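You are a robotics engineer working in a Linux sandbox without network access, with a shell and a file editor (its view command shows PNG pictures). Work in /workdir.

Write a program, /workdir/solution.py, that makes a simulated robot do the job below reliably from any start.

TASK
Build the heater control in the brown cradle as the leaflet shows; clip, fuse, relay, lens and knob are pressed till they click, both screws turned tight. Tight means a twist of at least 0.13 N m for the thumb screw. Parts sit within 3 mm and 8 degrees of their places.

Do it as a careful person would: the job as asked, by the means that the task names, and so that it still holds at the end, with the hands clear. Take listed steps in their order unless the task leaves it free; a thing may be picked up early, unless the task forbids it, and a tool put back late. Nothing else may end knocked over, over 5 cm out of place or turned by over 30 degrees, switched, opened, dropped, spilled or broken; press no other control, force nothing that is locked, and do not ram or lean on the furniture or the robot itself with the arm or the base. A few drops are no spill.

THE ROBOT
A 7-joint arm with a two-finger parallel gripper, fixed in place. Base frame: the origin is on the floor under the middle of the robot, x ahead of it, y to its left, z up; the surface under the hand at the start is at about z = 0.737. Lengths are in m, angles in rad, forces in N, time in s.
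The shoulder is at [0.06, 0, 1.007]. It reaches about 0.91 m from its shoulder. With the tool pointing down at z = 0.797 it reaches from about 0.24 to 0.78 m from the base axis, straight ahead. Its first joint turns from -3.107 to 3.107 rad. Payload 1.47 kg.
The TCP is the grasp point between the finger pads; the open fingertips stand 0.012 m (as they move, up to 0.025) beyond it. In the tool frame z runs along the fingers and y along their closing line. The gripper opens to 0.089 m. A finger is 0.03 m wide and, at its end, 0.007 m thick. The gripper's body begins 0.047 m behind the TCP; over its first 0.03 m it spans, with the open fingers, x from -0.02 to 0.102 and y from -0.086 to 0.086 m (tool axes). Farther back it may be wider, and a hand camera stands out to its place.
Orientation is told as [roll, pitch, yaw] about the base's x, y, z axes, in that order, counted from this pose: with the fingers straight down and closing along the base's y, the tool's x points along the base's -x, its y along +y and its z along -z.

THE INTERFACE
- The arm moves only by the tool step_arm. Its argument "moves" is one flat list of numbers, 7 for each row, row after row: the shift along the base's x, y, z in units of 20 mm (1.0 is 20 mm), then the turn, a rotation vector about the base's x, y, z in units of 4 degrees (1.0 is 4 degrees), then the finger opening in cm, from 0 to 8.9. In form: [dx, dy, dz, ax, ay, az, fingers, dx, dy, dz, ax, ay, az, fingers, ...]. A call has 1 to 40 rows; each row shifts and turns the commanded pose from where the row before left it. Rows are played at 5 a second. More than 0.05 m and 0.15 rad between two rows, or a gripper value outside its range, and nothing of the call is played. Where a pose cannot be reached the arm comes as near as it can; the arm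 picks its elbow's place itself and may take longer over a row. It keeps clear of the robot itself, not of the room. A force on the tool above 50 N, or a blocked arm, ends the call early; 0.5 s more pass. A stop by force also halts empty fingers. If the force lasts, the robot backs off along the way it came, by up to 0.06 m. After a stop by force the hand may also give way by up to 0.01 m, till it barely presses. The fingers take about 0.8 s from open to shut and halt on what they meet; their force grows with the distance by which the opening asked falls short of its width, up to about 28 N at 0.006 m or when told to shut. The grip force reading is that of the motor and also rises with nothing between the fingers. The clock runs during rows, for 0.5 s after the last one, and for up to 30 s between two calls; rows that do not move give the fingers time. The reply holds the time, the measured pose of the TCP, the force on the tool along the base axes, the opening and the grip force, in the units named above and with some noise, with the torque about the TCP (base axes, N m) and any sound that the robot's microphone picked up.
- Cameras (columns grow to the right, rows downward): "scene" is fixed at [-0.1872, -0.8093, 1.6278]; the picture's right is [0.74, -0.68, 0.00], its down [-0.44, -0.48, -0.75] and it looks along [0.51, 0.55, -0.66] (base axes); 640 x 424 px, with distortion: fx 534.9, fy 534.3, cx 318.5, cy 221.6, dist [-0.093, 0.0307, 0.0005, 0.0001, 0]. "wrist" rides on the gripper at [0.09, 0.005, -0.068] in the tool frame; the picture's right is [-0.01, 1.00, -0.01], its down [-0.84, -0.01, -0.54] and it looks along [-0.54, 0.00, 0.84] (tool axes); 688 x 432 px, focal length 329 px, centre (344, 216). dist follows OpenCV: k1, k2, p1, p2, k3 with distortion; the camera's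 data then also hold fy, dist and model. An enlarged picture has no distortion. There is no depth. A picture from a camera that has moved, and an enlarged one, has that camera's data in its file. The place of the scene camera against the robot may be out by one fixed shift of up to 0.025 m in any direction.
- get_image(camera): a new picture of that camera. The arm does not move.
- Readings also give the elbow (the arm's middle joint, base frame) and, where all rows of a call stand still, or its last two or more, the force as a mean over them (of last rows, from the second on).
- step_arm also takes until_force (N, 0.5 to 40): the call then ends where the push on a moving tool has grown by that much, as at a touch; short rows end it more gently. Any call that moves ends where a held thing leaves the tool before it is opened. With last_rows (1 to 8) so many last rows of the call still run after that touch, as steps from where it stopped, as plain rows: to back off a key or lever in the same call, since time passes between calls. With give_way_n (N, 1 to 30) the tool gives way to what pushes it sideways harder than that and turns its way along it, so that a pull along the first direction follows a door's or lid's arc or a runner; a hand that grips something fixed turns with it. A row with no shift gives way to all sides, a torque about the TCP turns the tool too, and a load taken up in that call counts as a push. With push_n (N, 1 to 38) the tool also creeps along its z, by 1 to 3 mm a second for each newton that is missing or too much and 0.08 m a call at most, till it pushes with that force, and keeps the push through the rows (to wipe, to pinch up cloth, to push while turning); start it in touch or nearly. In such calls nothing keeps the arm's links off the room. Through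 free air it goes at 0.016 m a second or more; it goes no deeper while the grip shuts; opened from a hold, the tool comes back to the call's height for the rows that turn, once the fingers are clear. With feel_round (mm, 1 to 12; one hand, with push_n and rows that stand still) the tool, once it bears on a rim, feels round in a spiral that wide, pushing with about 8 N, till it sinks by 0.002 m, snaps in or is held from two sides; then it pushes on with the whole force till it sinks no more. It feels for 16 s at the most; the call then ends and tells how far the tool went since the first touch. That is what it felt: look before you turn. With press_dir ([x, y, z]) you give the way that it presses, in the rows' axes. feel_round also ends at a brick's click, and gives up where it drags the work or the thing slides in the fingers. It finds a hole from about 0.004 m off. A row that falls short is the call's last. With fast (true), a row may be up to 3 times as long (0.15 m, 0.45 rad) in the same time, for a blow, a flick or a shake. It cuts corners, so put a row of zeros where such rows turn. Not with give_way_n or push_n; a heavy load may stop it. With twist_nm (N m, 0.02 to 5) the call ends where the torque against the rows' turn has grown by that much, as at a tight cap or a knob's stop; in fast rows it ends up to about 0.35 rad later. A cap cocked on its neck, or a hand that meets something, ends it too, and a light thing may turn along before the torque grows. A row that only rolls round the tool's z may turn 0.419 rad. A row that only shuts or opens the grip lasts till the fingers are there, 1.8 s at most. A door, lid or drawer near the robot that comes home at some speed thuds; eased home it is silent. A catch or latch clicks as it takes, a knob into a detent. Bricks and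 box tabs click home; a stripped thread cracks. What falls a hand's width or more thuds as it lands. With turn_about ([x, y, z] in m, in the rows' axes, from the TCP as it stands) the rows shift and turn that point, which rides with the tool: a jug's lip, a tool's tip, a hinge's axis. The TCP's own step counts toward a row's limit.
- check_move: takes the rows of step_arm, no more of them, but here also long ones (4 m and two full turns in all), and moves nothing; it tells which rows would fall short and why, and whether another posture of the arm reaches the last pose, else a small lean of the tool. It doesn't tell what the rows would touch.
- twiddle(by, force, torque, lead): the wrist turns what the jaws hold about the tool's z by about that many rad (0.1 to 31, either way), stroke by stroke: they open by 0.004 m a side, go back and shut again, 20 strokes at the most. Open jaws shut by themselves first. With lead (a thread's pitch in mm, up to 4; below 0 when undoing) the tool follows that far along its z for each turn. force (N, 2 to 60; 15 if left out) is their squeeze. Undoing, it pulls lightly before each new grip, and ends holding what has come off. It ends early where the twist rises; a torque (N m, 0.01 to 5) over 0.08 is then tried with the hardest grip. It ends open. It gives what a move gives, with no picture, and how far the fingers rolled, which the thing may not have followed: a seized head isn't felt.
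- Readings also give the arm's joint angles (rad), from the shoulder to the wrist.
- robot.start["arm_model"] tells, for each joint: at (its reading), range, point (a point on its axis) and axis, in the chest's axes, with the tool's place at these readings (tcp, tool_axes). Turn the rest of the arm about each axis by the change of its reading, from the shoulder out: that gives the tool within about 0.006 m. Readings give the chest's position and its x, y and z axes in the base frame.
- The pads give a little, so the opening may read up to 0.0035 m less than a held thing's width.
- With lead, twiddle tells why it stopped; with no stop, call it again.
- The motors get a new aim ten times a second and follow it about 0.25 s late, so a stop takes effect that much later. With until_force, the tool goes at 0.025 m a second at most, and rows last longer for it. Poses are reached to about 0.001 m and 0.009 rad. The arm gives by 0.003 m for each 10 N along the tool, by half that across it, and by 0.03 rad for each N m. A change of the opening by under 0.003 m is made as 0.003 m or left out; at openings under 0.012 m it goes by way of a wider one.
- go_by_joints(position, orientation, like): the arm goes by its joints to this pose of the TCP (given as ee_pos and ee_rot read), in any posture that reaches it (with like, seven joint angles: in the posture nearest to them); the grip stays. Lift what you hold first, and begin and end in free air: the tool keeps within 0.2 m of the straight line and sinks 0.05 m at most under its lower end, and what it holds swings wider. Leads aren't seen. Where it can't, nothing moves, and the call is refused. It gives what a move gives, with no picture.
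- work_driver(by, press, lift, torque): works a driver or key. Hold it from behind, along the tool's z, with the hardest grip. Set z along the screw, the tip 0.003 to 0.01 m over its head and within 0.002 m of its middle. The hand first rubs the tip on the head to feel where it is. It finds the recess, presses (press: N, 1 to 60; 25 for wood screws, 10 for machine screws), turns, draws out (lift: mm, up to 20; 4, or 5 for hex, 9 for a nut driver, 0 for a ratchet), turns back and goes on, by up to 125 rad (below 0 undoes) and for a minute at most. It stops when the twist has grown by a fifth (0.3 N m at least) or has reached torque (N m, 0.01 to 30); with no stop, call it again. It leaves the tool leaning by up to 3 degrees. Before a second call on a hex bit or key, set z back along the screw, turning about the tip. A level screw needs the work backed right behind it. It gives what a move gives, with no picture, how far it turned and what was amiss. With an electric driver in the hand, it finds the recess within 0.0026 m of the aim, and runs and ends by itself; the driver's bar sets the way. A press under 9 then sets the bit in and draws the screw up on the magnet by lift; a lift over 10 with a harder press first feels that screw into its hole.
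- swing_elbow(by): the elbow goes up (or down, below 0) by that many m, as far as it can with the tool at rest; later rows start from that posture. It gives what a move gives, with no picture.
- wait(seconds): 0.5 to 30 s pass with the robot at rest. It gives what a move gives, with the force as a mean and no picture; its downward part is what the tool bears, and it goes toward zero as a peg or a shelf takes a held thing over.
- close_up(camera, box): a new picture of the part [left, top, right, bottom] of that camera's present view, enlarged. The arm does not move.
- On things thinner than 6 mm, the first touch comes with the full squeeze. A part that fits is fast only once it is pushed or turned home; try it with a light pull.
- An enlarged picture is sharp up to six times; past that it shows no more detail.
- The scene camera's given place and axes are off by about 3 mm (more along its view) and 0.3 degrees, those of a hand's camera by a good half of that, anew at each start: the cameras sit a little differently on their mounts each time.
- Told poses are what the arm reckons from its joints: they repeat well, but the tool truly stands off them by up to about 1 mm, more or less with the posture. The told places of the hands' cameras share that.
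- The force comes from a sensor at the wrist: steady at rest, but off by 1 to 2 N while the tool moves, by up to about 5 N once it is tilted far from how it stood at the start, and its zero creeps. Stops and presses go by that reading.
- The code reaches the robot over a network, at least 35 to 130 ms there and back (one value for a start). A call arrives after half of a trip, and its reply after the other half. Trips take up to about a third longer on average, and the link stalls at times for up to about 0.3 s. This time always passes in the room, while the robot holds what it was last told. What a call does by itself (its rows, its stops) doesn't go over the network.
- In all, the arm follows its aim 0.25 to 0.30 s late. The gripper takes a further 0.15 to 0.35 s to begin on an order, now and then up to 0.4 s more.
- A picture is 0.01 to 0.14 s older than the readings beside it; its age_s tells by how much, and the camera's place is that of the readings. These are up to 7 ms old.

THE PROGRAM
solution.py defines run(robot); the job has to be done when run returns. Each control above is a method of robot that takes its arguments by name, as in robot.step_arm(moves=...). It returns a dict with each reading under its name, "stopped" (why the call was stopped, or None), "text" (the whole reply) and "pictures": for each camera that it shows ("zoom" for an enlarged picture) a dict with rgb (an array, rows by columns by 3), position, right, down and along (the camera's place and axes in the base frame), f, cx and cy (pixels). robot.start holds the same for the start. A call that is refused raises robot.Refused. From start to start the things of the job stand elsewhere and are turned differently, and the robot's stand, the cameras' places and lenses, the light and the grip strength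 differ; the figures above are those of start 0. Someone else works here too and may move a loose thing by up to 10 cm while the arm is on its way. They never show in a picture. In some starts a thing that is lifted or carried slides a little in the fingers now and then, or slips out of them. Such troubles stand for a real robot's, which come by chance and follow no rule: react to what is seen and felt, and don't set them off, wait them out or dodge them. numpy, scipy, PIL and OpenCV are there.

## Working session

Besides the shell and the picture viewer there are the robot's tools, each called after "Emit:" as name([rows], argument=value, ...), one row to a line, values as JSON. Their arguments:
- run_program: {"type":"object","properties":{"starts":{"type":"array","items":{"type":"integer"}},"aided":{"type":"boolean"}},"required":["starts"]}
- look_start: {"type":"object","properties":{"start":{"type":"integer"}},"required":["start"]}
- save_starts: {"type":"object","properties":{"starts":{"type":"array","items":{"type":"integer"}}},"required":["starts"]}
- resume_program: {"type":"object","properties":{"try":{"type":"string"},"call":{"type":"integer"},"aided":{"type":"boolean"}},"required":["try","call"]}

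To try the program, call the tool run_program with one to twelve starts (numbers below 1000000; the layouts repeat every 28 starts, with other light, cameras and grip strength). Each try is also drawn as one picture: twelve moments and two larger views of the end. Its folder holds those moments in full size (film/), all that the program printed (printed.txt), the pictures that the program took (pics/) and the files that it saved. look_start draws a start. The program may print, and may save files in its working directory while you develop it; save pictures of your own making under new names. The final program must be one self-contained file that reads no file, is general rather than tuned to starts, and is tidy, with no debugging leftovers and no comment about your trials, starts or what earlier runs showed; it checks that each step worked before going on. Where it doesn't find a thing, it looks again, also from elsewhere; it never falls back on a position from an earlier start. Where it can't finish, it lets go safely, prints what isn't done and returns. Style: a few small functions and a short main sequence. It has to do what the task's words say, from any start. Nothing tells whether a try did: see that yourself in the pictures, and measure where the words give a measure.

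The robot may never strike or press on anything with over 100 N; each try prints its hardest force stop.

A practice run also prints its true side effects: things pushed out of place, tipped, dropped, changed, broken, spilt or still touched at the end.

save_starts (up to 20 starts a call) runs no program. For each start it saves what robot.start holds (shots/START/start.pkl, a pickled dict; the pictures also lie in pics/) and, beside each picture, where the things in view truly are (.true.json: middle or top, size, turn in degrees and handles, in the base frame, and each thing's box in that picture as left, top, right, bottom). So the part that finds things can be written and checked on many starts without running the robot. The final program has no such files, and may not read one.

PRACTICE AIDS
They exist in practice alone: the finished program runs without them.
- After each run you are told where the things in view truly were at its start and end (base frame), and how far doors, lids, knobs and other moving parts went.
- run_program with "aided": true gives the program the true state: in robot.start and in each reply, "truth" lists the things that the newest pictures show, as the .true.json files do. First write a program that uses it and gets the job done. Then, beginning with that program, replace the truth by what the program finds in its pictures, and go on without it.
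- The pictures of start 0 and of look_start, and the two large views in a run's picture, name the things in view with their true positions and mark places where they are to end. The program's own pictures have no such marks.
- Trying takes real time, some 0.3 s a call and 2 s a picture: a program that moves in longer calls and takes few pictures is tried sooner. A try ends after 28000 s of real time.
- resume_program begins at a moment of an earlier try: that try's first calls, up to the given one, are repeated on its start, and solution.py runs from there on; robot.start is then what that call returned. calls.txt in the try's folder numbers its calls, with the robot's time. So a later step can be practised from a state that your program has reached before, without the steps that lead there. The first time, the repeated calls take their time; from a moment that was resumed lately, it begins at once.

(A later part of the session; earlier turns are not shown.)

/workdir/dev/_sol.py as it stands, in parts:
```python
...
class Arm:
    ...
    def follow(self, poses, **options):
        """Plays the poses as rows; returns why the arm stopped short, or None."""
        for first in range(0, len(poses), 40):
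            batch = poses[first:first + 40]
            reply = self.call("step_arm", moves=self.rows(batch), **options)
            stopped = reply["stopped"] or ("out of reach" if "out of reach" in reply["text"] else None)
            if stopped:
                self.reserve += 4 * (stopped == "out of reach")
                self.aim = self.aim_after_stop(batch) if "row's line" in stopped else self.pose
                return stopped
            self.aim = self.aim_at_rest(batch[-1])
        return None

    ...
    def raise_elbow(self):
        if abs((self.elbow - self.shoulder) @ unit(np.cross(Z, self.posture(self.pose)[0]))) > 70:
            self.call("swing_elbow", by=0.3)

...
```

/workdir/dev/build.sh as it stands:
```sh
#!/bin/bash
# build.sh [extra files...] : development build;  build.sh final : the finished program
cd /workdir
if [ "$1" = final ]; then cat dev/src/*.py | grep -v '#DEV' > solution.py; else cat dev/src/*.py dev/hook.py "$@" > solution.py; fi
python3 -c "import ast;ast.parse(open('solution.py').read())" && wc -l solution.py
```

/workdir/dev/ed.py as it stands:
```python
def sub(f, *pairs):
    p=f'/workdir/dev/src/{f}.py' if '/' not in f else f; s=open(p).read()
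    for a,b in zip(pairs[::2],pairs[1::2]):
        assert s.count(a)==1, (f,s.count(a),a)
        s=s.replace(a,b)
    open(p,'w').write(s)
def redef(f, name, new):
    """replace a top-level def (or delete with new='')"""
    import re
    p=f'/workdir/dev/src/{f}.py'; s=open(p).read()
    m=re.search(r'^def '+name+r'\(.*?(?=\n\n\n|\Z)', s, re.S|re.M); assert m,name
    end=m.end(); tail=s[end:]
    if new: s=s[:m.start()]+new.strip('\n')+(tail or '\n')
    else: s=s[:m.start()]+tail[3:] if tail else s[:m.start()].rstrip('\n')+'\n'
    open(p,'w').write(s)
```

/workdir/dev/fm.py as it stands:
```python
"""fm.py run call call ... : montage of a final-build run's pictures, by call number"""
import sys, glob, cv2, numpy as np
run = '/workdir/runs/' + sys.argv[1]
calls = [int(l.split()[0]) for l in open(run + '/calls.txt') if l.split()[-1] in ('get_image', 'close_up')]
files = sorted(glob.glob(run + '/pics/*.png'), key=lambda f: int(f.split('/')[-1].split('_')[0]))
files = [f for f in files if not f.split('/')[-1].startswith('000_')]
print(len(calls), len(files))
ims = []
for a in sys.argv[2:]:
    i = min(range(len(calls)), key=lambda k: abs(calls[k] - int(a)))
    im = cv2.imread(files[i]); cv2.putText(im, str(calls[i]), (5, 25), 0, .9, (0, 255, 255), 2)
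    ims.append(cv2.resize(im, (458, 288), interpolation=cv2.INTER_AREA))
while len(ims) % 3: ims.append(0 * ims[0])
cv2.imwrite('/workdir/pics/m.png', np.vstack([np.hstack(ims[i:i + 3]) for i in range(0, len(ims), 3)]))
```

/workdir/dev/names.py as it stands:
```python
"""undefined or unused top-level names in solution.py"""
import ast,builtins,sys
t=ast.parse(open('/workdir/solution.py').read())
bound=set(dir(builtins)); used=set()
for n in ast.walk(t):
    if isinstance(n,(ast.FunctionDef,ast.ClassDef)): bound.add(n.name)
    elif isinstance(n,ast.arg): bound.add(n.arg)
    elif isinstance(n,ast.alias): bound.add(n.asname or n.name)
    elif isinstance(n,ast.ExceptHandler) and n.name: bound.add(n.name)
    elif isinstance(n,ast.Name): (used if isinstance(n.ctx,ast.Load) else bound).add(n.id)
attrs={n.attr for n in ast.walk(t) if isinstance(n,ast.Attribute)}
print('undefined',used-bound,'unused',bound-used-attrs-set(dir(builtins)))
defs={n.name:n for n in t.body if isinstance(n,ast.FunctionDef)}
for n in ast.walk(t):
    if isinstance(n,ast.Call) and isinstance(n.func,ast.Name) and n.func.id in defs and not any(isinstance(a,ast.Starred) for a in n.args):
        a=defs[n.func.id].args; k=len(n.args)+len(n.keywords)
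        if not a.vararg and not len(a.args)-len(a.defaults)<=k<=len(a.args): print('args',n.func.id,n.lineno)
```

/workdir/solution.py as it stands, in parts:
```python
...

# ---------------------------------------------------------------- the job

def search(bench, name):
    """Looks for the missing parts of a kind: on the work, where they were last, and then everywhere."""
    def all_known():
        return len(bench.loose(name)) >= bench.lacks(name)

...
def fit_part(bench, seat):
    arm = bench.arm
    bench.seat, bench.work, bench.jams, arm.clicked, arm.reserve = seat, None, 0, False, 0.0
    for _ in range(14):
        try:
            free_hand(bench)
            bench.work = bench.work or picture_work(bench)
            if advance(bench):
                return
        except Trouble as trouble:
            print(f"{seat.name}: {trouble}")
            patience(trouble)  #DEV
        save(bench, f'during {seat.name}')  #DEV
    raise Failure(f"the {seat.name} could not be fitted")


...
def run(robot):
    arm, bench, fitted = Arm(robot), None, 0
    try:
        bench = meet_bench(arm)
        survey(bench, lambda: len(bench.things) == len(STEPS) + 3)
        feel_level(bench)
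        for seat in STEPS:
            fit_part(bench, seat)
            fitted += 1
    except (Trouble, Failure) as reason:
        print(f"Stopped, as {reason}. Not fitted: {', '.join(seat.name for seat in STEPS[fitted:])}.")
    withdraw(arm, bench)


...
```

```bash
cd /workdir/dev; ./sm '051*' | sed -E 's/<[0-9]+ TEST>/T/g' | cut -c1-1100; grep -c "fish " ../runs/051*/log.txt; for r in ../runs/05[01]*; do echo $r $(grep -c HEARD $r/log.txt) $(grep HEARD $r/log.txt | sed -E 's/.*HEARD *: *//' | sort | uniq -c | tr '\n' ' ' | tr -s ' '); done
```

```text
051_start142 t1884 c243 r1867 rack 56 0.82 [263.62 -78.02 -0.02] [-0.01 -0.01 0.02]|chas <118 > x2r P3(-0.3)|bloc <147 > r P1(-0.1)|term <181 > x3r seat[1.5, -0.1, -0.6, 0.1] P4(-0.4)|term <211 > r P1(-0.1) seat[1.6, 0.4, -0.0, 0.8]|term <244 > x3r seat[2.0, -0.0, -0.5, 0.3] P2(-0.1)|cut- <280 > x3r seat[0.9, -0.5, 3.5, 0.2] seat[2.2, 0.1, 3.5, 0.7] P1(-0.4)|clip p p <335 > r seat[1.2, 0.9, 3.0, 0.6] P24(-0.6)|capa <376 > r P4(-0.1)|rela p p <435 > r seat[0.9, -0.7, 3.5, 0.3] seat[0.8, -0.5, 3.7, 3.6] P30(-0.4)|fuse p <494 > r P14(-0.1)|grom <530 > r seat[0.6, -0.5, 2.4, 0.3] seat[0.8, -0.6, 2.4, 0.5] P11(-0.1)|grom <562 > r seat[0.9, 0.1, 2.8, 0.2] seat[0.3, 0.6, 2.9, 0.2] P12(-0.3)|plun <597 > x2r seat[0.3, 1.0, 3.0, 0.4] P2(-0.2)|spin <626 > r P4(-0.4)|lamp <658 > r seat[-1.5, -0.6, 6.1, 6.8] (-0.4)|cove D D <726 > r P2(-0.2)|scre r <781 > r seat[0.7, -0.7, 4.1, 0.5] seat[0.8, -0.7, 3.0, 0.8]|scre p r <852 > r seat[0.4, -0.4, 4.0, 0.5] seat[0.9, 0.3, 3.0, 2.5]|lens <889 > r seat[0.7, 1.5, 0.6, 0.6] P19(-0.1)|knob <930 > r seat[-0.0, 0.6, 1.0, 0.2] seat[0.0, 0.4, 0.4, 0.1] P28(-0.5
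051_start143 t2070 c208 r2047 rack 57 0.8 [273.81 -81.1 -0.07] [ 0. -0.02 -0.01]|chas p p <134 > r P0(-0.1)|bloc <168 > x3r seat[0.8, -0.2, 1.5, 0.2] P0(-0.1)|term <198 > r P2(-0.9)|term <227 > r P2(-0.1)|term <255 > r P2(-0.1)|cut- <276 cut-out has moved> <278 cut-out is not where it was> <331 > x9r P3(-0.1)|clip p <376 > r P27(-0.6)|capa <417 > r P3(-0.2)|rela p p <475 > r P21(-0.1)|fuse p <529 > r seat[0.7, 1.1, 3.0, 0.2] P10(-0.1)|grom <563 > r seat[0.8, 0.5, 1.7, 0.2] seat[1.0, 0.1, 1.8, 1.4] P8(-0.0)|grom <599 > r seat[1.1, 0.5, 2.4, 0.2] seat[0.9, 0.3, 2.4, 1.0] P16(-0.1)|plun <638 > x2r P3(-0.3)|spin <665 > r P2(-0.0)|lamp <692 > r P11(0.4)|cove <725 > r P-0(0.0)|scre p <758 arm stopped on its way (stopped in r> <773 arm stopped on its way (stopped in r> p <794 screw is not where it was> r <844 > r seat[1.2, 0.2, 5.2, 0.1] seat[0.7, 0.4, 3.1, 1.4]|scre r r <930 > r seat[0.5, 0.4, 5.0, 0.2] seat[0.7, -0.1, 3.1, 3.6]|lens p <986 > r P13(-0.0)|knob <1023 > r seat[0.4, -0.7, 0.9, 0.3] seat[0.3, -0.5, 0.4, 13.4] (1.5) P18(-0.2) seat[-0.1, 0.4, 0.0, 1.2]
051_start144 t1832 c210 r1923 rack 60 0.79 [281.13 -82.94 -0.04] [ 0.01 -0.01 -0.01]|chas <117 > r P3(-0.4)|bloc <150 > r P1(-0.2)|term <180 > r P2(-1.2)|term <213 > r P2(-0.5)|term <245 > r P2(-0.7)|cut- <279 > r seat[-0.0, 0.7, 3.2, 0.2] seat[1.0, 1.3, 3.2, 0.6] P0(-0.4)|clip p <321 > r P24(-0.8)|capa <358 > r seat[0.7, 0.2, 5.9, 3.0] (0.2)|rela p <430 > r P22(-0.3)|fuse p <484 > r P5(-0.3)|grom <517 > r seat[0.2, 0.6, 2.5, 0.6] seat[0.7, 0.8, 2.5, 0.8] P8(0.1)|grom <551 > r seat[0.8, 1.0, 2.6, 0.5] seat[0.6, 1.2, 2.6, 0.4] P21(-0.4)|plun <592 > r P2(-0.6)|spin <622 > r P2(-0.4)|lamp <652 > r P5(0.3)|cove <688 > r P3(-0.4)|scre x2r <743 > r seat[0.2, 0.3, 5.2, 0.3] seat[0.6, 0.1, 3.1, 3.5]|scre r <805 > r seat[0.4, 0.2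, 5.1, 0.6] seat[0.2, 1.1, 3.1, 2.2]|lens <849 > r P25(-0.3)|knob <890 > r seat[-0.1, 0.4, 0.9, 0.3] seat[-0.3, 0.4, 0.2, 0.3] P25(-0.5) seat[-0.2, 0.1, 0.1, 1.1]
051_start145 t1806 c239 r1863 rack 57 0.8 [252.04 -74.37 -0.02] [ 0.01 -0.03 -0.01]|chas <93 > r P0(0.2)|bloc <122 > r P1(0.0)|term <151 > r P-0(-2.3)|term <182 > x2r seat[1.5, 0.9, 0.0, 0.7] P0(0.0)|term <212 > r seat[1.7, 0.7, 0.1, 0.7] P1(0.2) seat[1.7, 0.3, -0.1, 0.2]|cut- <246 > x2r seat[1.8, -0.1, 2.8, 0.2] P0(0.1)|clip p p <302 > r P24(-0.3)|capa <341 > x2r seat[0.8, -0.4, 3.5, 0.3] seat[0.4, -1.4, 3.0, 0.1] P0(-0.0)|rela p <386 > r P25(-0.1)|fuse <412 fuse has moved> <414 fuse is not where it was> p <462 > r P5(0.2)|grom <492 > r seat[0.8, 0.1, 2.5, 0.4] seat[0.7, -0.5, 3.1, 0.2] P11(0.4)|grom <526 > r seat[0.2, 0.2, 2.4, 0.3] seat[0.2, 1.2, 2.4, 1.7] P14(-0.2)|plun <562 > r seat[-0.0, 0.8, 3.0, 2.6] P0(-0.1)|spin <590 > r P-0(-0.2)|lamp <617 > r seat[-0.8, 0.8, 3.0, 1.2] P27(0.3)|cove <655 > r P-0(0.2)|scre r <704 > r seat[0.2, -0.3, 6.1, 0.2] seat[0.5, -0.0, 6.1, 1.0]|scre r <770 > r seat[0.8, -0.1, 6.1, 0.5] seat[0.6, -0.2, 6.1, 1.3]|lens <815 > r P15(0.5)|knob <851 > r seat[0.6, 0.6, 1.4, 0.4] seat[0.6, -0.1, 0.4, 0.8] P25(-0.0) seat[-0.1, 0.4, 0.1, 1.0]
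../runs/051_start142/log.txt:1
../runs/051_start143/log.txt:1
../runs/051_start144/log.txt:1
../runs/051_start145/log.txt:0
../runs/050_start128 5 5 snap
../runs/050_start129 5 5 snap
../runs/050_start131 5 5 snap
../runs/050_start133 5 5 snap
../runs/050_start136 5 5 snap
../runs/050_start137 5 5 snap
../runs/050_start138 5 5 snap
../runs/050_start139 5 5 snap
../runs/050_start140 5 5 snap
../runs/050_start141 5 5 snap
../runs/051_start142 5 5 snap
../runs/051_start143 5 5 snap
../runs/051_start144 5 5 snap
../runs/051_start145 5 5 snap
```

```bash
cd /workdir/dev; python3 - <<'EOF'
from ed import *
sub('j_main',
'''# ---------------------------------------------------------------- the job

''','''# ---------------------------------------------------------------- the job

MISHAPS = Trouble, ValueError, cv2.error        # the last two arise from a picture that shows nothing usable


''',
'        except Trouble as trouble:\n','        except MISHAPS as trouble:\n',
'    except (Trouble, Failure) as reason:','    except (Failure, *MISHAPS) as reason:')
EOF
./build.sh final; python3 names.py; cd ..; grep -nE "\blog\(|show\(|save\(|DEV|patience|open\(|pickle|truth|start [0-9]|TODO" solution.py | grep -v "np.log("; tail -48 solution.py; cp solution.py dev/final_a.py
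```

```text
2131 solution.py
undefined set() unused {'__init__', '_', 'run', 'pose_key'}
        bench.forget(thing)
        fish_out(bench, thing.name, apply(thing.pose, thing.shape.hull(1)))
    elif stray or in_doubt(thing) and not read_marks(bench, thing):
        move_on(bench, thing, grip_for_another(bench, thing))
    elif not upright(thing):
        stand_up(bench, thing)
    elif grip := grip_to_fit(thing.pose):
        install(bench, thing, grip)
        thing.pose, thing.fixed = goal, True
    else:
        move_on(bench, thing, grip_for_another(bench, thing, grip_to_fit))
    return thing.fixed


def fit_part(bench, seat):
    arm = bench.arm
    bench.seat, bench.work, bench.jams, arm.clicked, arm.reserve = seat, None, 0, False, 0.0
    for _ in range(14):
        try:
            free_hand(bench)
            bench.work = bench.work or picture_work(bench)
            if advance(bench):
                return
        except MISHAPS as trouble:
            print(f"{seat.name}: {trouble}")
    raise Failure(f"the {seat.name} could not be fitted")


def withdraw(arm, bench):
    """Puts down what is still held and takes the hand well clear."""
    if bench:
        with contextlib.suppress(Trouble):
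            free_hand(bench)
    park(arm)


def run(robot):
    arm, bench, fitted = Arm(robot), None, 0
    try:
        bench = meet_bench(arm)
        survey(bench, lambda: len(bench.things) == len(STEPS) + 3)
        feel_level(bench)
        for seat in STEPS:
            fit_part(bench, seat)
            fitted += 1
    except (Failure, *MISHAPS) as reason:
        print(f"Stopped, as {reason}. Not fitted: {', '.join(seat.name for seat in STEPS[fitted:])}.")
    withdraw(arm, bench)
```

Emit:
run_program(starts=[202,203,204,205,206,207,208,209,210,211,212,213], aided=false)

```text
start 202: the program ran to its end; ended at 1694 s after 885 calls; force stops 0; side effects: none; picture: runs/052_start202/film.png
truly, at the start (base frame, m): grey chassis middle [0.353, 0.637, 0.752], turned -144.0 degrees; ceramic terminal block middle [0.444, 0.511, 0.741], turned -78.0 degrees; brass terminal middle [0.727, 0.127, 0.745], turned -46.0 degrees; brass terminal middle [0.501, 0.193, 0.745], turned -168.0 degrees; brass terminal middle [0.757, 0.074, 0.745], turned 75.0 degrees; bimetal cut-out middle [0.266, 0.538, 0.744], turned -157.0 degrees; yellow capacitor middle [0.311, 0.476, 0.744], turned 134.0 degrees; cord grommet middle [0.324, 0.735, 0.744], turned -150.0 degrees; cord grommet middle [0.438, 0.17, 0.744], turned 17.0 degrees; neon lamp middle [0.404, 0.37, 0.747], turned -48.0 degrees; white cam spindle middle [0.181, 0.521, 0.76], turned 64.0 degrees; green reset plunger middle [0.637, 0.097, 0.763], turned -51.0 degrees; cream cover middle [0.826, 0.12, 0.748], turned 111.0 degrees; copper saddle clip middle [0.187, 0.586, 0.741], turned 108.0 degrees; red fuse carrier middle [0.279, 0.414, 0.74], turned 70.0 degrees; blue relay middle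 [0.581, 0.552, 0.744], turned 4.0 degrees
truly, at the end (base frame, m): grey chassis middle [0.523, 0.325, 0.758], turned -50.0 degrees; cord grommet middle [0.579, 0.257, 0.754], turned -50.0 degrees; cord grommet middle [0.466, 0.392, 0.753], turned 130.0 degrees; green reset plunger middle [0.466, 0.368, 0.765], turned -2.0 degrees; cream cover middle [0.523, 0.325, 0.766], turned -50.0 degrees; thumb screw middle [0.554, 0.26, 0.781], turned -150.0 degrees; thumb screw middle [0.492, 0.389, 0.781], turned -147.0 degrees; amber lens middle [0.577, 0.282, 0.783], turned 55.0 degrees; dial knob middle [0.551, 0.291, 0.791], turned -51.0 degrees
chassis: the arm stopped on its way (stopped in row 14: the held thing left the tool; the commanded pose is now the measured one)
screw: the arm stopped on its way (stopped in row 12: the held thing left the tool; the commanded pose is now the measured one)

start 203: the program ran to its end; ended at 1974 s after 860 calls; force stops 0; side effects: none; picture: runs/052_start203/film.png
truly, at the start (base frame, m): grey chassis middle [0.404, 0.578, 0.752], turned 103.0 degrees; ceramic terminal block middle [0.341, 0.405, 0.741], turned -137.0 degrees; brass terminal middle [0.469, 0.111, 0.745], turned -116.0 degrees; brass terminal middle [0.615, 0.358, 0.745], turned 28.0 degrees; brass terminal middle [0.432, 0.319, 0.756], turned -58.0 degrees; bimetal cut-out middle [0.433, 0.254, 0.743], turned 77.0 degrees; yellow capacitor middle [0.26, 0.642, 0.744], turned -119.0 degrees; cord grommet middle [0.5, 0.471, 0.743], turned -80.0 degrees; cord grommet middle [0.212, 0.524, 0.743], turned -41.0 degrees; neon lamp middle [0.728, 0.096, 0.747], turned 79.0 degrees; white cam spindle middle [0.175, 0.576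, 0.76], turned 153.0 degrees; green reset plunger middle [0.604, 0.094, 0.763], turned -49.0 degrees; cream cover middle [0.798, 0.11, 0.748], turned -55.0 degrees; copper saddle clip middle [0.264, 0.345, 0.74], turned -118.0 degrees; red fuse carrier middle [0.318, 0.312, 0.739], turned 34.0 degrees; blue relay middle [0.512, 0.419, 0.743], turned -145.0 degrees
truly, at the end (base frame, m): grey chassis middle [0.483, 0.316, 0.758], turned -49.0 degrees; white cam spindle middle [0.513, 0.282, 0.77], turned 101.0 degrees; green reset plunger middle [0.424, 0.358, 0.765], turned 13.0 degrees; cream cover middle [0.483, 0.316, 0.766], turned -49.0 degrees; thumb screw middle [0.449, 0.381, 0.782], turned -100.0 degrees; thumb screw middle [0.517, 0.25, 0.782], turned 34.0 degrees; amber lens middle [0.395, 0.183, 0.74], turned 108.0 degrees; dial knob middle [0.656, 0.247, 0.743], turned 78.0 degrees
lens: the lens is not where it was
lens: the lens is not where it was
lens: the lens is not where it was
lens: the lens is not where it was
lens: the lens is not where it was
Stopped, as the lens could not be fitted. Not fitted: lens, knob.

start 204: the program ran to its end; ended at 1460 s after 733 calls; force stops 0; side effects: none; picture: runs/052_start204/film.png
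truly, at the start (base frame, m): grey chassis middle [0.099, 0.713, 0.752], turned 63.0 degrees; ceramic terminal block middle [-0.059, 0.487, 0.741], turned -178.0 degrees; brass terminal middle [0.257, 0.359, 0.745], turned -9.0 degrees; brass terminal middle [0.595, 0.38, 0.745], turned 108.0 degrees; brass terminal middle [0.526, 0.079, 0.745], turned 38.0 degrees; bimetal cut-out middle [0.127, 0.426, 0.744], turned -165.0 degrees; yellow capacitor middle [-0.003, 0.633, 0.744], turned -87.0 degrees; cord grommet middle [0.047, 0.558, 0.744], turned -26.0 degrees; cord grommet middle [0.365, 0.5, 0.744], turned 62.0 degrees; neon lamp middle [0.497, 0.255, 0.747], turned -137.0 degrees; white cam spindle middle [-0.147, 0.651, 0.76], turned 3.0 degrees; green reset plunger middle [0.44, 0.229, 0.762], turned -38.0 degrees; cream cover middle [0.458, 0.377, 0.748], turned 38.0 degrees; copper saddle clip middle [-0.091, 0.689, 0.741], turned -60.0 degrees; red fuse carrier middle [-0.126, 0.592, 0.74], turned -126.0 degrees; blue relay middle [0.197, 0.584, 0.744], turned -34.0 degrees
truly, at the end (base frame, m): grey chassis middle [0.28, 0.428, 0.758], turned -38.0 degrees; cord grommet middle [0.347, 0.376, 0.753], turned -38.0 degrees; green reset plunger middle [0.218, 0.457, 0.764], turned 40.0 degrees; cream cover middle [0.28, 0.428, 0.765], turned -38.0 degrees; thumb screw middle [0.238, 0.482, 0.78], turned -171.0 degrees; thumb screw middle [0.322, 0.374, 0.78], turned 125.0 degrees; amber lens middle [0.341, 0.398, 0.782], turned -148.0 degrees; dial knob middle [0.314, 0.401, 0.79], turned -38.0 degrees
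relay: the jaws missed the relay

start 205: the program ran to its end; ended at 1512 s after 758 calls; force stops 0; side effects: none; picture: runs/052_start205/film.png
truly, at the start (base frame, m): grey chassis middle [0.493, 0.333, 0.768], turned -21.0 degrees; ceramic terminal block middle [0.321, 0.273, 0.755], turned -69.0 degrees; brass terminal middle [0.27, -0.002, 0.76], turned 5.0 degrees; brass terminal middle [0.511, -0.168, 0.76], turned 65.0 degrees; brass terminal middle [0.314, -0.01, 0.76], turned -91.0 degrees; bimetal cut-out middle [0.694, 0.292, 0.758], turned 126.0 degrees; yellow capacitor middle [0.384, 0.102, 0.758], turned 119.0 degrees; cord grommet middle [0.408, 0.209, 0.758], turned 122.0 degrees; cord grommet middle [0.553, -0.051, 0.758], turned -130.0 degrees; neon lamp middle [0.568, -0.286, 0.762], turned 45.0 degrees; white cam spindle middle [0.478, 0.434, 0.776], turned -28.0 degrees; green reset plunger middle [0.407, -0.271, 0.779], turned -91.0 degrees; cream cover middle [0.291, -0.332, 0.763], turned 83.0 degrees; copper saddle clip middle [0.621, 0.096, 0.755], turned -64.0 degrees; red fuse carrier middle [0.546, 0.199, 0.754], turned 150.0 degrees; blue relay middle [0.563, 0.086, 0.758], turned 96.0 degrees
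truly, at the end (base frame, m): grey chassis middle [0.466, -0.026, 0.774], turned -91.0 degrees; cord grommet middle [0.464, -0.124, 0.769], turned -91.0 degrees; green reset plunger middle [0.45, 0.051, 0.781], turned -42.0 degrees; cream cover middle [0.466, -0.026, 0.783], turned -91.0 degrees; thumb screw middle [0.445, -0.103, 0.8], turned 18.0 degrees; thumb screw middle [0.487, 0.05, 0.8], turned -77.0 degrees; amber lens middle [0.481, -0.103, 0.802], turned 173.0 degrees; dial knob middle [0.465, -0.075, 0.811], turned -91.0 degrees; heater control leaflet middle [0.786, 0.039, 0.874], turned -81.0 degrees

start 206: the program ran to its end; ended at 1623 s after 796 calls; force stops 0; side effects: none; picture: runs/052_start206/film.png
truly, at the start (base frame, m): grey chassis middle [0.486, 0.19, 0.754], turned 37.0 degrees; ceramic terminal block middle [0.31, 0.306, 0.742], turned 72.0 degrees; brass terminal middle [0.571, 0.021, 0.746], turned -33.0 degrees; brass terminal middle [0.6, -0.018, 0.746], turned -150.0 degrees; brass terminal middle [0.521, -0.057, 0.746], turned 9.0 degrees; bimetal cut-out middle [0.569, 0.407, 0.745], turned 112.0 degrees; yellow capacitor middle [0.47, 0.386, 0.745], turned -31.0 degrees; cord grommet middle [0.365, 0.035, 0.745], turned 13.0 degrees; cord grommet middle [0.296, -0.053, 0.745], turned -95.0 degrees; neon lamp middle [0.32, -0.437, 0.748], turned -94.0 degrees; white cam spindle middle [0.413, 0.414, 0.762], turned -107.0 degrees; green reset plunger middle [0.418, -0.26, 0.765], turned -87.0 degrees; cream cover middle [0.57, -0.302, 0.749], turned -11.0 degrees; copper saddle clip middle [0.406, -0.115, 0.742], turned 168.0 degrees; red fuse carrier middle [0.349, 0.21, 0.741], turned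 26.0 degrees; blue relay middle [0.72, 0.231, 0.745], turned -142.0 degrees
truly, at the end (base frame, m): grey chassis middle [0.459, -0.01, 0.76], turned -86.0 degrees; cord grommet middle [0.453, 0.082, 0.755], turned 93.0 degrees; green reset plunger middle [0.438, 0.062, 0.767], turned -66.0 degrees; cream cover middle [0.458, -0.01, 0.768], turned -86.0 degrees; thumb screw middle [0.445, -0.083, 0.784], turned -59.0 degrees; thumb screw middle [0.472, 0.064, 0.784], turned -88.0 degrees; amber lens middle [0.478, -0.08, 0.786], turned 15.0 degrees; dial knob middle [0.461, -0.056, 0.795], turned -87.0 degrees; heater control leaflet middle [0.764, -0.006, 0.86], turned -87.0 degrees

start 207: the program ran to its end; ended at 1604 s after 798 calls; force stops 0; side effects: none; picture: runs/052_start207/film.png
truly, at the start (base frame, m): grey chassis middle [0.176, 0.54, 0.766], turned -78.0 degrees; ceramic terminal block middle [0.099, 0.324, 0.754], turned 25.0 degrees; brass terminal middle [0.646, 0.076, 0.758], turned -88.0 degrees; brass terminal middle [0.574, 0.162, 0.758], turned 138.0 degrees; brass terminal middle [0.319, 0.145, 0.752], turned -8.0 degrees; bimetal cut-out middle [0.37, 0.545, 0.757], turned 68.0 degrees; yellow capacitor middle [0.077, 0.382, 0.757], turned 130.0 degrees; cord grommet middle [0.254, 0.401, 0.757], turned 144.0 degrees; cord grommet middle [0.375, 0.46, 0.757], turned 5.0 degrees; neon lamp middle [0.738, 0.207, 0.76], turned 159.0 degrees; white cam spindle middle [0.192, 0.335, 0.773], turned -43.0 degrees; green reset plunger middle [0.541, 0.1, 0.776], turned -41.0 degrees; cream cover middle [0.683, 0.147, 0.761], turned -33.0 degrees; copper saddle clip middle [0.345, 0.133, 0.754], turned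 14.0 degrees; red fuse carrier middle [0.253, 0.218, 0.753], turned -144.0 degrees; blue relay middle [0.287, 0.272, 0.757], turned 108.0 degrees
truly, at the end (base frame, m): grey chassis middle [0.39, 0.305, 0.771], turned -40.0 degrees; cream cover middle [0.389, 0.305, 0.779], turned -40.0 degrees; thumb screw middle [0.432, 0.246, 0.794], turned 1.0 degrees; thumb screw middle [0.348, 0.363, 0.794], turned 4.0 degrees; amber lens middle [0.451, 0.271, 0.797], turned -143.0 degrees; dial knob middle [0.423, 0.276, 0.805], turned -40.0 degrees

start 208: the program ran to its end; ended at 1489 s after 776 calls; force stops 0; side effects: none; picture: runs/052_start208/film.png
truly, at the start (base frame, m): grey chassis middle [0.31, 0.658, 0.756], turned -20.0 degrees; ceramic terminal block middle [0.173, 0.494, 0.745], turned -118.0 degrees; brass terminal middle [0.69, -0.043, 0.749], turned -133.0 degrees; brass terminal middle [0.512, 0.184, 0.749], turned 53.0 degrees; brass terminal middle [0.516, 0.08, 0.749], turned -179.0 degrees; bimetal cut-out middle [0.24, 0.398, 0.748], turned -23.0 degrees; yellow capacitor middle [0.547, 0.409, 0.748], turned 133.0 degrees; cord grommet middle [0.278, 0.382, 0.748], turned -48.0 degrees; cord grommet middle [0.579, 0.461, 0.748], turned -105.0 degrees; neon lamp middle [0.751, 0.323, 0.751], turned -156.0 degrees; white cam spindle middle [0.282, 0.466, 0.764], turned -6.0 degrees; green reset plunger middle [0.654, 0.102, 0.766], turned -49.0 degrees; cream cover middle [0.858, 0.085, 0.752], turned -172.0 degrees; copper saddle clip middle [0.425, 0.249, 0.745], turned 129.0 degrees; red fuse carrier middle [0.385, 0.48, 0.744], turned -64.0 degrees; blue relay middle [0.399, 0.405, 0.748], turned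 175.0 degrees
truly, at the end (base frame, m): grey chassis middle [0.535, 0.327, 0.762], turned -49.0 degrees; cream cover middle [0.535, 0.327, 0.77], turned -49.0 degrees; thumb screw middle [0.566, 0.264, 0.784], turned 28.0 degrees; thumb screw middle [0.504, 0.389, 0.784], turned 55.0 degrees; amber lens middle [0.589, 0.286, 0.786], turned 118.0 degrees; dial knob middle [0.563, 0.294, 0.794], turned -49.0 degrees

start 209: the program ran to its end; ended at 1554 s after 796 calls; force stops 0; side effects: none; picture: runs/052_start209/film.png
truly, at the start (base frame, m): grey chassis middle [0.395, 0.705, 0.76], turned 87.0 degrees; ceramic terminal block middle [0.446, 0.491, 0.747], turned 144.0 degrees; brass terminal middle [0.275, 0.3, 0.752], turned 94.0 degrees; brass terminal middle [0.605, 0.149, 0.752], turned -175.0 degrees; brass terminal middle [0.518, 0.361, 0.764], turned 118.0 degrees; bimetal cut-out middle [0.136, 0.583, 0.75], turned 24.0 degrees; yellow capacitor middle [0.385, 0.497, 0.751], turned -75.0 degrees; cord grommet middle [0.202, 0.56, 0.75], turned -101.0 degrees; cord grommet middle [0.588, 0.441, 0.75], turned 135.0 degrees; neon lamp middle [0.449, 0.27, 0.754], turned 33.0 degrees; white cam spindle middle [0.264, 0.59, 0.769], turned 169.0 degrees; green reset plunger middle [0.584, 0.123, 0.771], turned -51.0 degrees; cream cover middle [0.67, 0.281, 0.755], turned -54.0 degrees; copper saddle clip middle [0.353, 0.35, 0.747], turned -117.0 degrees; red fuse carrier middle [0.314, 0.496, 0.746], turned -173.0 degrees; blue relay middle [0.309, 0.422, 0.75], turned 73.0 degrees
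truly, at the end (base frame, m): grey chassis middle [0.471, 0.348, 0.766], turned -51.0 degrees; cream cover middle [0.472, 0.348, 0.775], turned -51.0 degrees; thumb screw middle [0.505, 0.276, 0.792], turned 45.0 degrees; amber lens middle [0.532, 0.299, 0.794], turned 51.0 degrees; dial knob middle [0.503, 0.31, 0.803], turned -51.0 degrees

start 210: the program ran to its end; ended at 1543 s after 816 calls; force stops 0; side effects: none; picture: runs/052_start210/film.png
truly, at the start (base frame, m): grey chassis middle [0.275, 0.779, 0.764], turned -98.0 degrees; ceramic terminal block middle [0.213, 0.501, 0.752], turned -76.0 degrees; brass terminal middle [0.414, 0.322, 0.768], turned -63.0 degrees; brass terminal middle [0.442, 0.095, 0.756], turned 147.0 degrees; brass terminal middle [0.689, 0.226, 0.756], turned 3.0 degrees; bimetal cut-out middle [0.073, 0.653, 0.755], turned -96.0 degrees; yellow capacitor middle [0.294, 0.288, 0.755], turned 53.0 degrees; cord grommet middle [0.269, 0.472, 0.755], turned -130.0 degrees; cord grommet middle [0.351, 0.645, 0.755], turned 55.0 degrees; neon lamp middle [0.496, 0.477, 0.758], turned -24.0 degrees; white cam spindle middle [0.131, 0.509, 0.772], turned -5.0 degrees; green reset plunger middle [0.524, 0.175, 0.775], turned -47.0 degrees; cream cover middle [0.645, 0.114, 0.759], turned -60.0 degrees; copper saddle clip middle [0.058, 0.604, 0.752], turned -59.0 degrees; red fuse carrier middle [0.293, 0.381, 0.751], turned 101.0 degrees; blue relay middle [0.107, 0.566, 0.755], turned -136.0 degrees
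truly, at the end (base frame, m): grey chassis middle [0.398, 0.395, 0.77], turned -47.0 degrees; cord grommet middle [0.46, 0.327, 0.765], turned -47.0 degrees; green reset plunger middle [0.336, 0.437, 0.777], turned -21.0 degrees; cream cover middle [0.398, 0.395, 0.778], turned -47.0 degrees; thumb screw middle [0.362, 0.46, 0.794], turned 110.0 degrees; thumb screw middle [0.434, 0.329, 0.794], turned 68.0 degrees; amber lens middle [0.458, 0.352, 0.796], turned 7.0 degrees; dial knob middle [0.429, 0.361, 0.805], turned -47.0 degrees
plunger: the arm stopped: stopped in row 3: the force on the tool changed by as much as was asked; the commanded pose now lies on the row's line, as far along as the tool got

start 211: the program ran to its end; ended at 1658 s after 846 calls; force stops 0; side effects: none; picture: runs/052_start211/film.png
truly, at the start (base frame, m): grey chassis middle [0.682, 0.163, 0.753], turned 55.0 degrees; ceramic terminal block middle [0.408, 0.448, 0.741], turned -118.0 degrees; brass terminal middle [0.357, 0.43, 0.745], turned 34.0 degrees; brass terminal middle [0.267, 0.168, 0.745], turned 104.0 degrees; brass terminal middle [0.551, 0.13, 0.745], turned 108.0 degrees; bimetal cut-out middle [0.223, 0.389, 0.743], turned 38.0 degrees; yellow capacitor middle [0.006, 0.55, 0.744], turned 70.0 degrees; cord grommet middle [0.125, 0.572, 0.743], turned -159.0 degrees; cord grommet middle [0.038, 0.509, 0.743], turned -61.0 degrees; neon lamp middle [0.294, 0.504, 0.747], turned 30.0 degrees; white cam spindle middle [-0.043, 0.64, 0.761], turned 5.0 degrees; green reset plunger middle [0.452, 0.156, 0.763], turned -49.0 degrees; cream cover middle [0.192, 0.665, 0.748], turned -57.0 degrees; copper saddle clip middle [0.298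, 0.255, 0.74], turned -38.0 degrees; red fuse carrier middle [0.184, 0.507, 0.739], turned 59.0 degrees; blue relay middle [0.1, 0.643, 0.743], turned -140.0 degrees
truly, at the end (base frame, m): grey chassis middle [0.332, 0.38, 0.759], turned -49.0 degrees; cord grommet middle [0.392, 0.311, 0.753], turned -49.0 degrees; green reset plunger middle [0.273, 0.424, 0.765], turned -32.0 degrees; cream cover middle [0.332, 0.381, 0.767], turned -49.0 degrees; thumb screw middle [0.366, 0.314, 0.782], turned 120.0 degrees; thumb screw middle [0.298, 0.446, 0.782], turned 2.0 degrees; amber lens middle [0.39, 0.337, 0.785], turned -68.0 degrees; dial knob middle [0.362, 0.346, 0.793], turned -49.0 degrees; heater control leaflet middle [0.582, 0.552, 0.869], turned -49.0 degrees
relay: the arm stopped on its way (stopped in row 6: the held thing left the tool; the commanded pose is now the measured one)
screw: the screw has moved
screw: the screw is not where it was

start 212: the program ran to its end; ended at 1423 s after 755 calls; force stops 0; side effects: none; picture: runs/052_start212/film.png
truly, at the start (base frame, m): grey chassis middle [0.314, 0.749, 0.757], turned 120.0 degrees; ceramic terminal block middle [0.148, 0.571, 0.745], turned -26.0 degrees; brass terminal middle [0.521, 0.341, 0.755], turned 21.0 degrees; brass terminal middle [0.68, 0.398, 0.749], turned -10.0 degrees; brass terminal middle [0.685, 0.244, 0.749], turned -6.0 degrees; bimetal cut-out middle [0.328, 0.461, 0.748], turned -142.0 degrees; yellow capacitor middle [0.268, 0.413, 0.748], turned 141.0 degrees; cord grommet middle [0.537, 0.479, 0.748], turned 4.0 degrees; cord grommet middle [0.586, 0.304, 0.748], turned -43.0 degrees; neon lamp middle [0.426, 0.228, 0.751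], turned -62.0 degrees; white cam spindle middle [0.404, 0.608, 0.765], turned -158.0 degrees; green reset plunger middle [0.579, 0.18, 0.768], turned -50.0 degrees; cream cover middle [0.822, 0.27, 0.752], turned -10.0 degrees; copper saddle clip middle [0.314, 0.581, 0.745], turned 67.0 degrees; red fuse carrier middle [0.348, 0.382, 0.744], turned 122.0 degrees; blue relay middle [0.223, 0.616, 0.748], turned 137.0 degrees
truly, at the end (base frame, m): grey chassis middle [0.463, 0.404, 0.763], turned -50.0 degrees; green reset plunger middle [0.404, 0.449, 0.77], turned -30.0 degrees; cream cover middle [0.463, 0.404, 0.771], turned -50.0 degrees; thumb screw middle [0.495, 0.337, 0.787], turned -171.0 degrees; thumb screw middle [0.43, 0.471, 0.787], turned 82.0 degrees; amber lens middle [0.52, 0.359, 0.789], turned 51.0 degrees; dial knob middle [0.492, 0.369, 0.797], turned -51.0 degrees

start 213: the program ran to its end; ended at 1532 s after 773 calls; force stops 0; side effects: none; picture: runs/052_start213/film.png
truly, at the start (base frame, m): grey chassis middle [0.66, 0.298, 0.759], turned -123.0 degrees; ceramic terminal block middle [0.487, 0.187, 0.748], turned -30.0 degrees; brass terminal middle [0.387, -0.172, 0.752], turned -52.0 degrees; brass terminal middle [0.392, -0.438, 0.752], turned 58.0 degrees; brass terminal middle [0.41, -0.113, 0.752], turned -142.0 degrees; bimetal cut-out middle [0.365, 0.348, 0.75], turned 25.0 degrees; yellow capacitor middle [0.552, 0.135, 0.751], turned 79.0 degrees; cord grommet middle [0.294, 0.165, 0.75], turned 36.0 degrees; cord grommet middle [0.35, 0.4, 0.75], turned -72.0 degrees; neon lamp middle [0.404, -0.479, 0.753], turned -127.0 degrees; white cam spindle middle [0.407, 0.192,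 0.766], turned 118.0 degrees; green reset plunger middle [0.437, -0.292, 0.769], turned -87.0 degrees; cream cover middle [0.576, -0.257, 0.754], turned -43.0 degrees; copper saddle clip middle [0.376, -0.068, 0.747], turned -103.0 degrees; red fuse carrier middle [0.42, 0.239, 0.746], turned 99.0 degrees; blue relay middle [0.345, 0.141, 0.75], turned -155.0 degrees
truly, at the end (base frame, m): grey chassis middle [0.482, -0.041, 0.765], turned -87.0 degrees; cord grommet middle [0.477, 0.045, 0.76], turned 93.0 degrees; green reset plunger middle [0.463, 0.026, 0.771], turned -27.0 degrees; cream cover middle [0.482, -0.041, 0.772], turned -87.0 degrees; thumb screw middle [0.495, 0.028, 0.787], turned 129.0 degrees; thumb screw middle [0.468, -0.109, 0.787], turned -95.0 degrees; amber lens middle [0.499, -0.107, 0.789], turned -54.0 degrees; dial knob middle [0.484, -0.084, 0.797], turned -89.0 degrees; heater control leaflet middle [0.811, -0.055, 0.876], turned -83.0 degrees
cover: the arm stopped: stopped in row 5: the held thing left the tool; the commanded pose is now the measured one
```

```bash
cd /workdir/runs/052_start203; awk '$2>1370' calls.txt | sed 's/ s / /; s/step_arm/s/; s/close_up/CU/; s/get_image/IM/; s/swing_elbow/e/' | awk '{printf "%s%s ", $1, $3}' | cut -c1-2500; cd /workdir; python3 -c "
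import cv2
im=cv2.imread('runs/052_start209/film.png'); cv2.imwrite('pics/e.png', im[600:])"
```

```text
672s 673s 674s 675s 676s 677s 678CU 679s 680s 681s 682s 683s 684s 685CU 686s 687CU 688s 689IM 690s 691IM 692s 693IM 694s 695IM 696s 697IM 698s 699IM 700s 701IM 702s 703IM 704CU 705s 706IM 707CU 708s 709IM 710s 711IM 712s 713IM 714s 715IM 716s 717IM 718s 719IM 720CU 721s 722CU 723s 724s 725s 726s 727s 728s 729CU 730s 731CU 732s 733IM 734s 735IM 736s 737IM 738s 739IM 740s 741IM 742s 743IM 744s 745IM 746s 747IM 748CU 749s 750IM 751CU 752s 753IM 754s 755IM 756s 757IM 758s 759IM 760s 761IM 762s 763IM 764CU 765s 766CU 767s 768s 769s 770s 771s 772s 773CU 774s 775s 776s 777s 778s 779s 780CU 781s 782CU 783s 784IM 785s 786IM 787s 788IM 789s 790IM 791s 792IM 793s 794IM 795s 796IM 797s 798IM 799CU 800s 801IM 802CU 803s 804IM 805s 806IM 807s 808IM 809s 810IM 811s 812IM 813s 814IM 815CU 816s 817CU 818s 819s 820s 821s 822s 823s 824CU 825s 826s 827s 828s 829s 830s 831CU 832s 833s 834s 835s 836s 837s 838CU 839s 840CU 841s 842IM 843s 844IM 845s 846IM 847s 848IM 849CU 850s 851CU 852s 853s 854s 855s 856s 857s 858CU 859s 860s 
```

View /workdir/pics/e.png

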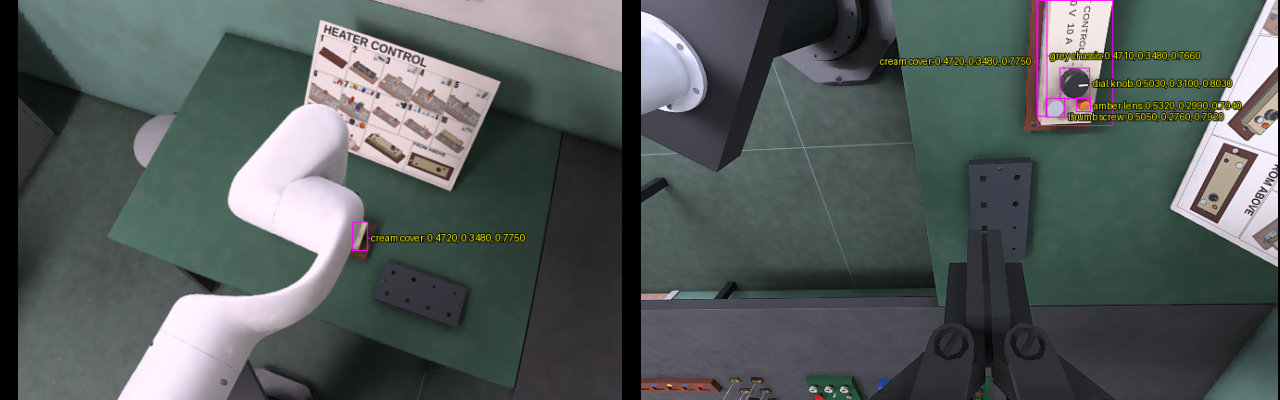

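```bash
cd /workdir/dev; tail -42 ../runs/052_start209/calls.txt | grep -E "close_up|get_image" | tr '\n' ';'; awk '$2>1290 && $2<1375' ../runs/052_start203/calls.txt | grep -E "close_up|get_image|twid" | tr '\n' ';'; n=$(tail -42 ../runs/052_start209/calls.txt | grep close_up | awk '{print $1}' | head -3 | tr '\n' ' '); python3 fm.py 052_start209 $n; cp ../pics/m.png ../pics/e.png; python3 fm.py 052_start203 662 664 671 678 685 687 720 722 729
```

```text
760 1502.1 s close_up;762 1505.6 s close_up;764 1508.2 s close_up;766 1513.9 s close_up;770 1518.5 s close_up;773 1524.1 s close_up;774 1524.3 s close_up;794 1550.5 s close_up;660 1301.2 s twiddle;663 1344.3 s twiddle;667 1348.3 s close_up;669 1353.0 s close_up;671 1355.6 s close_up;233 233
275 275
```

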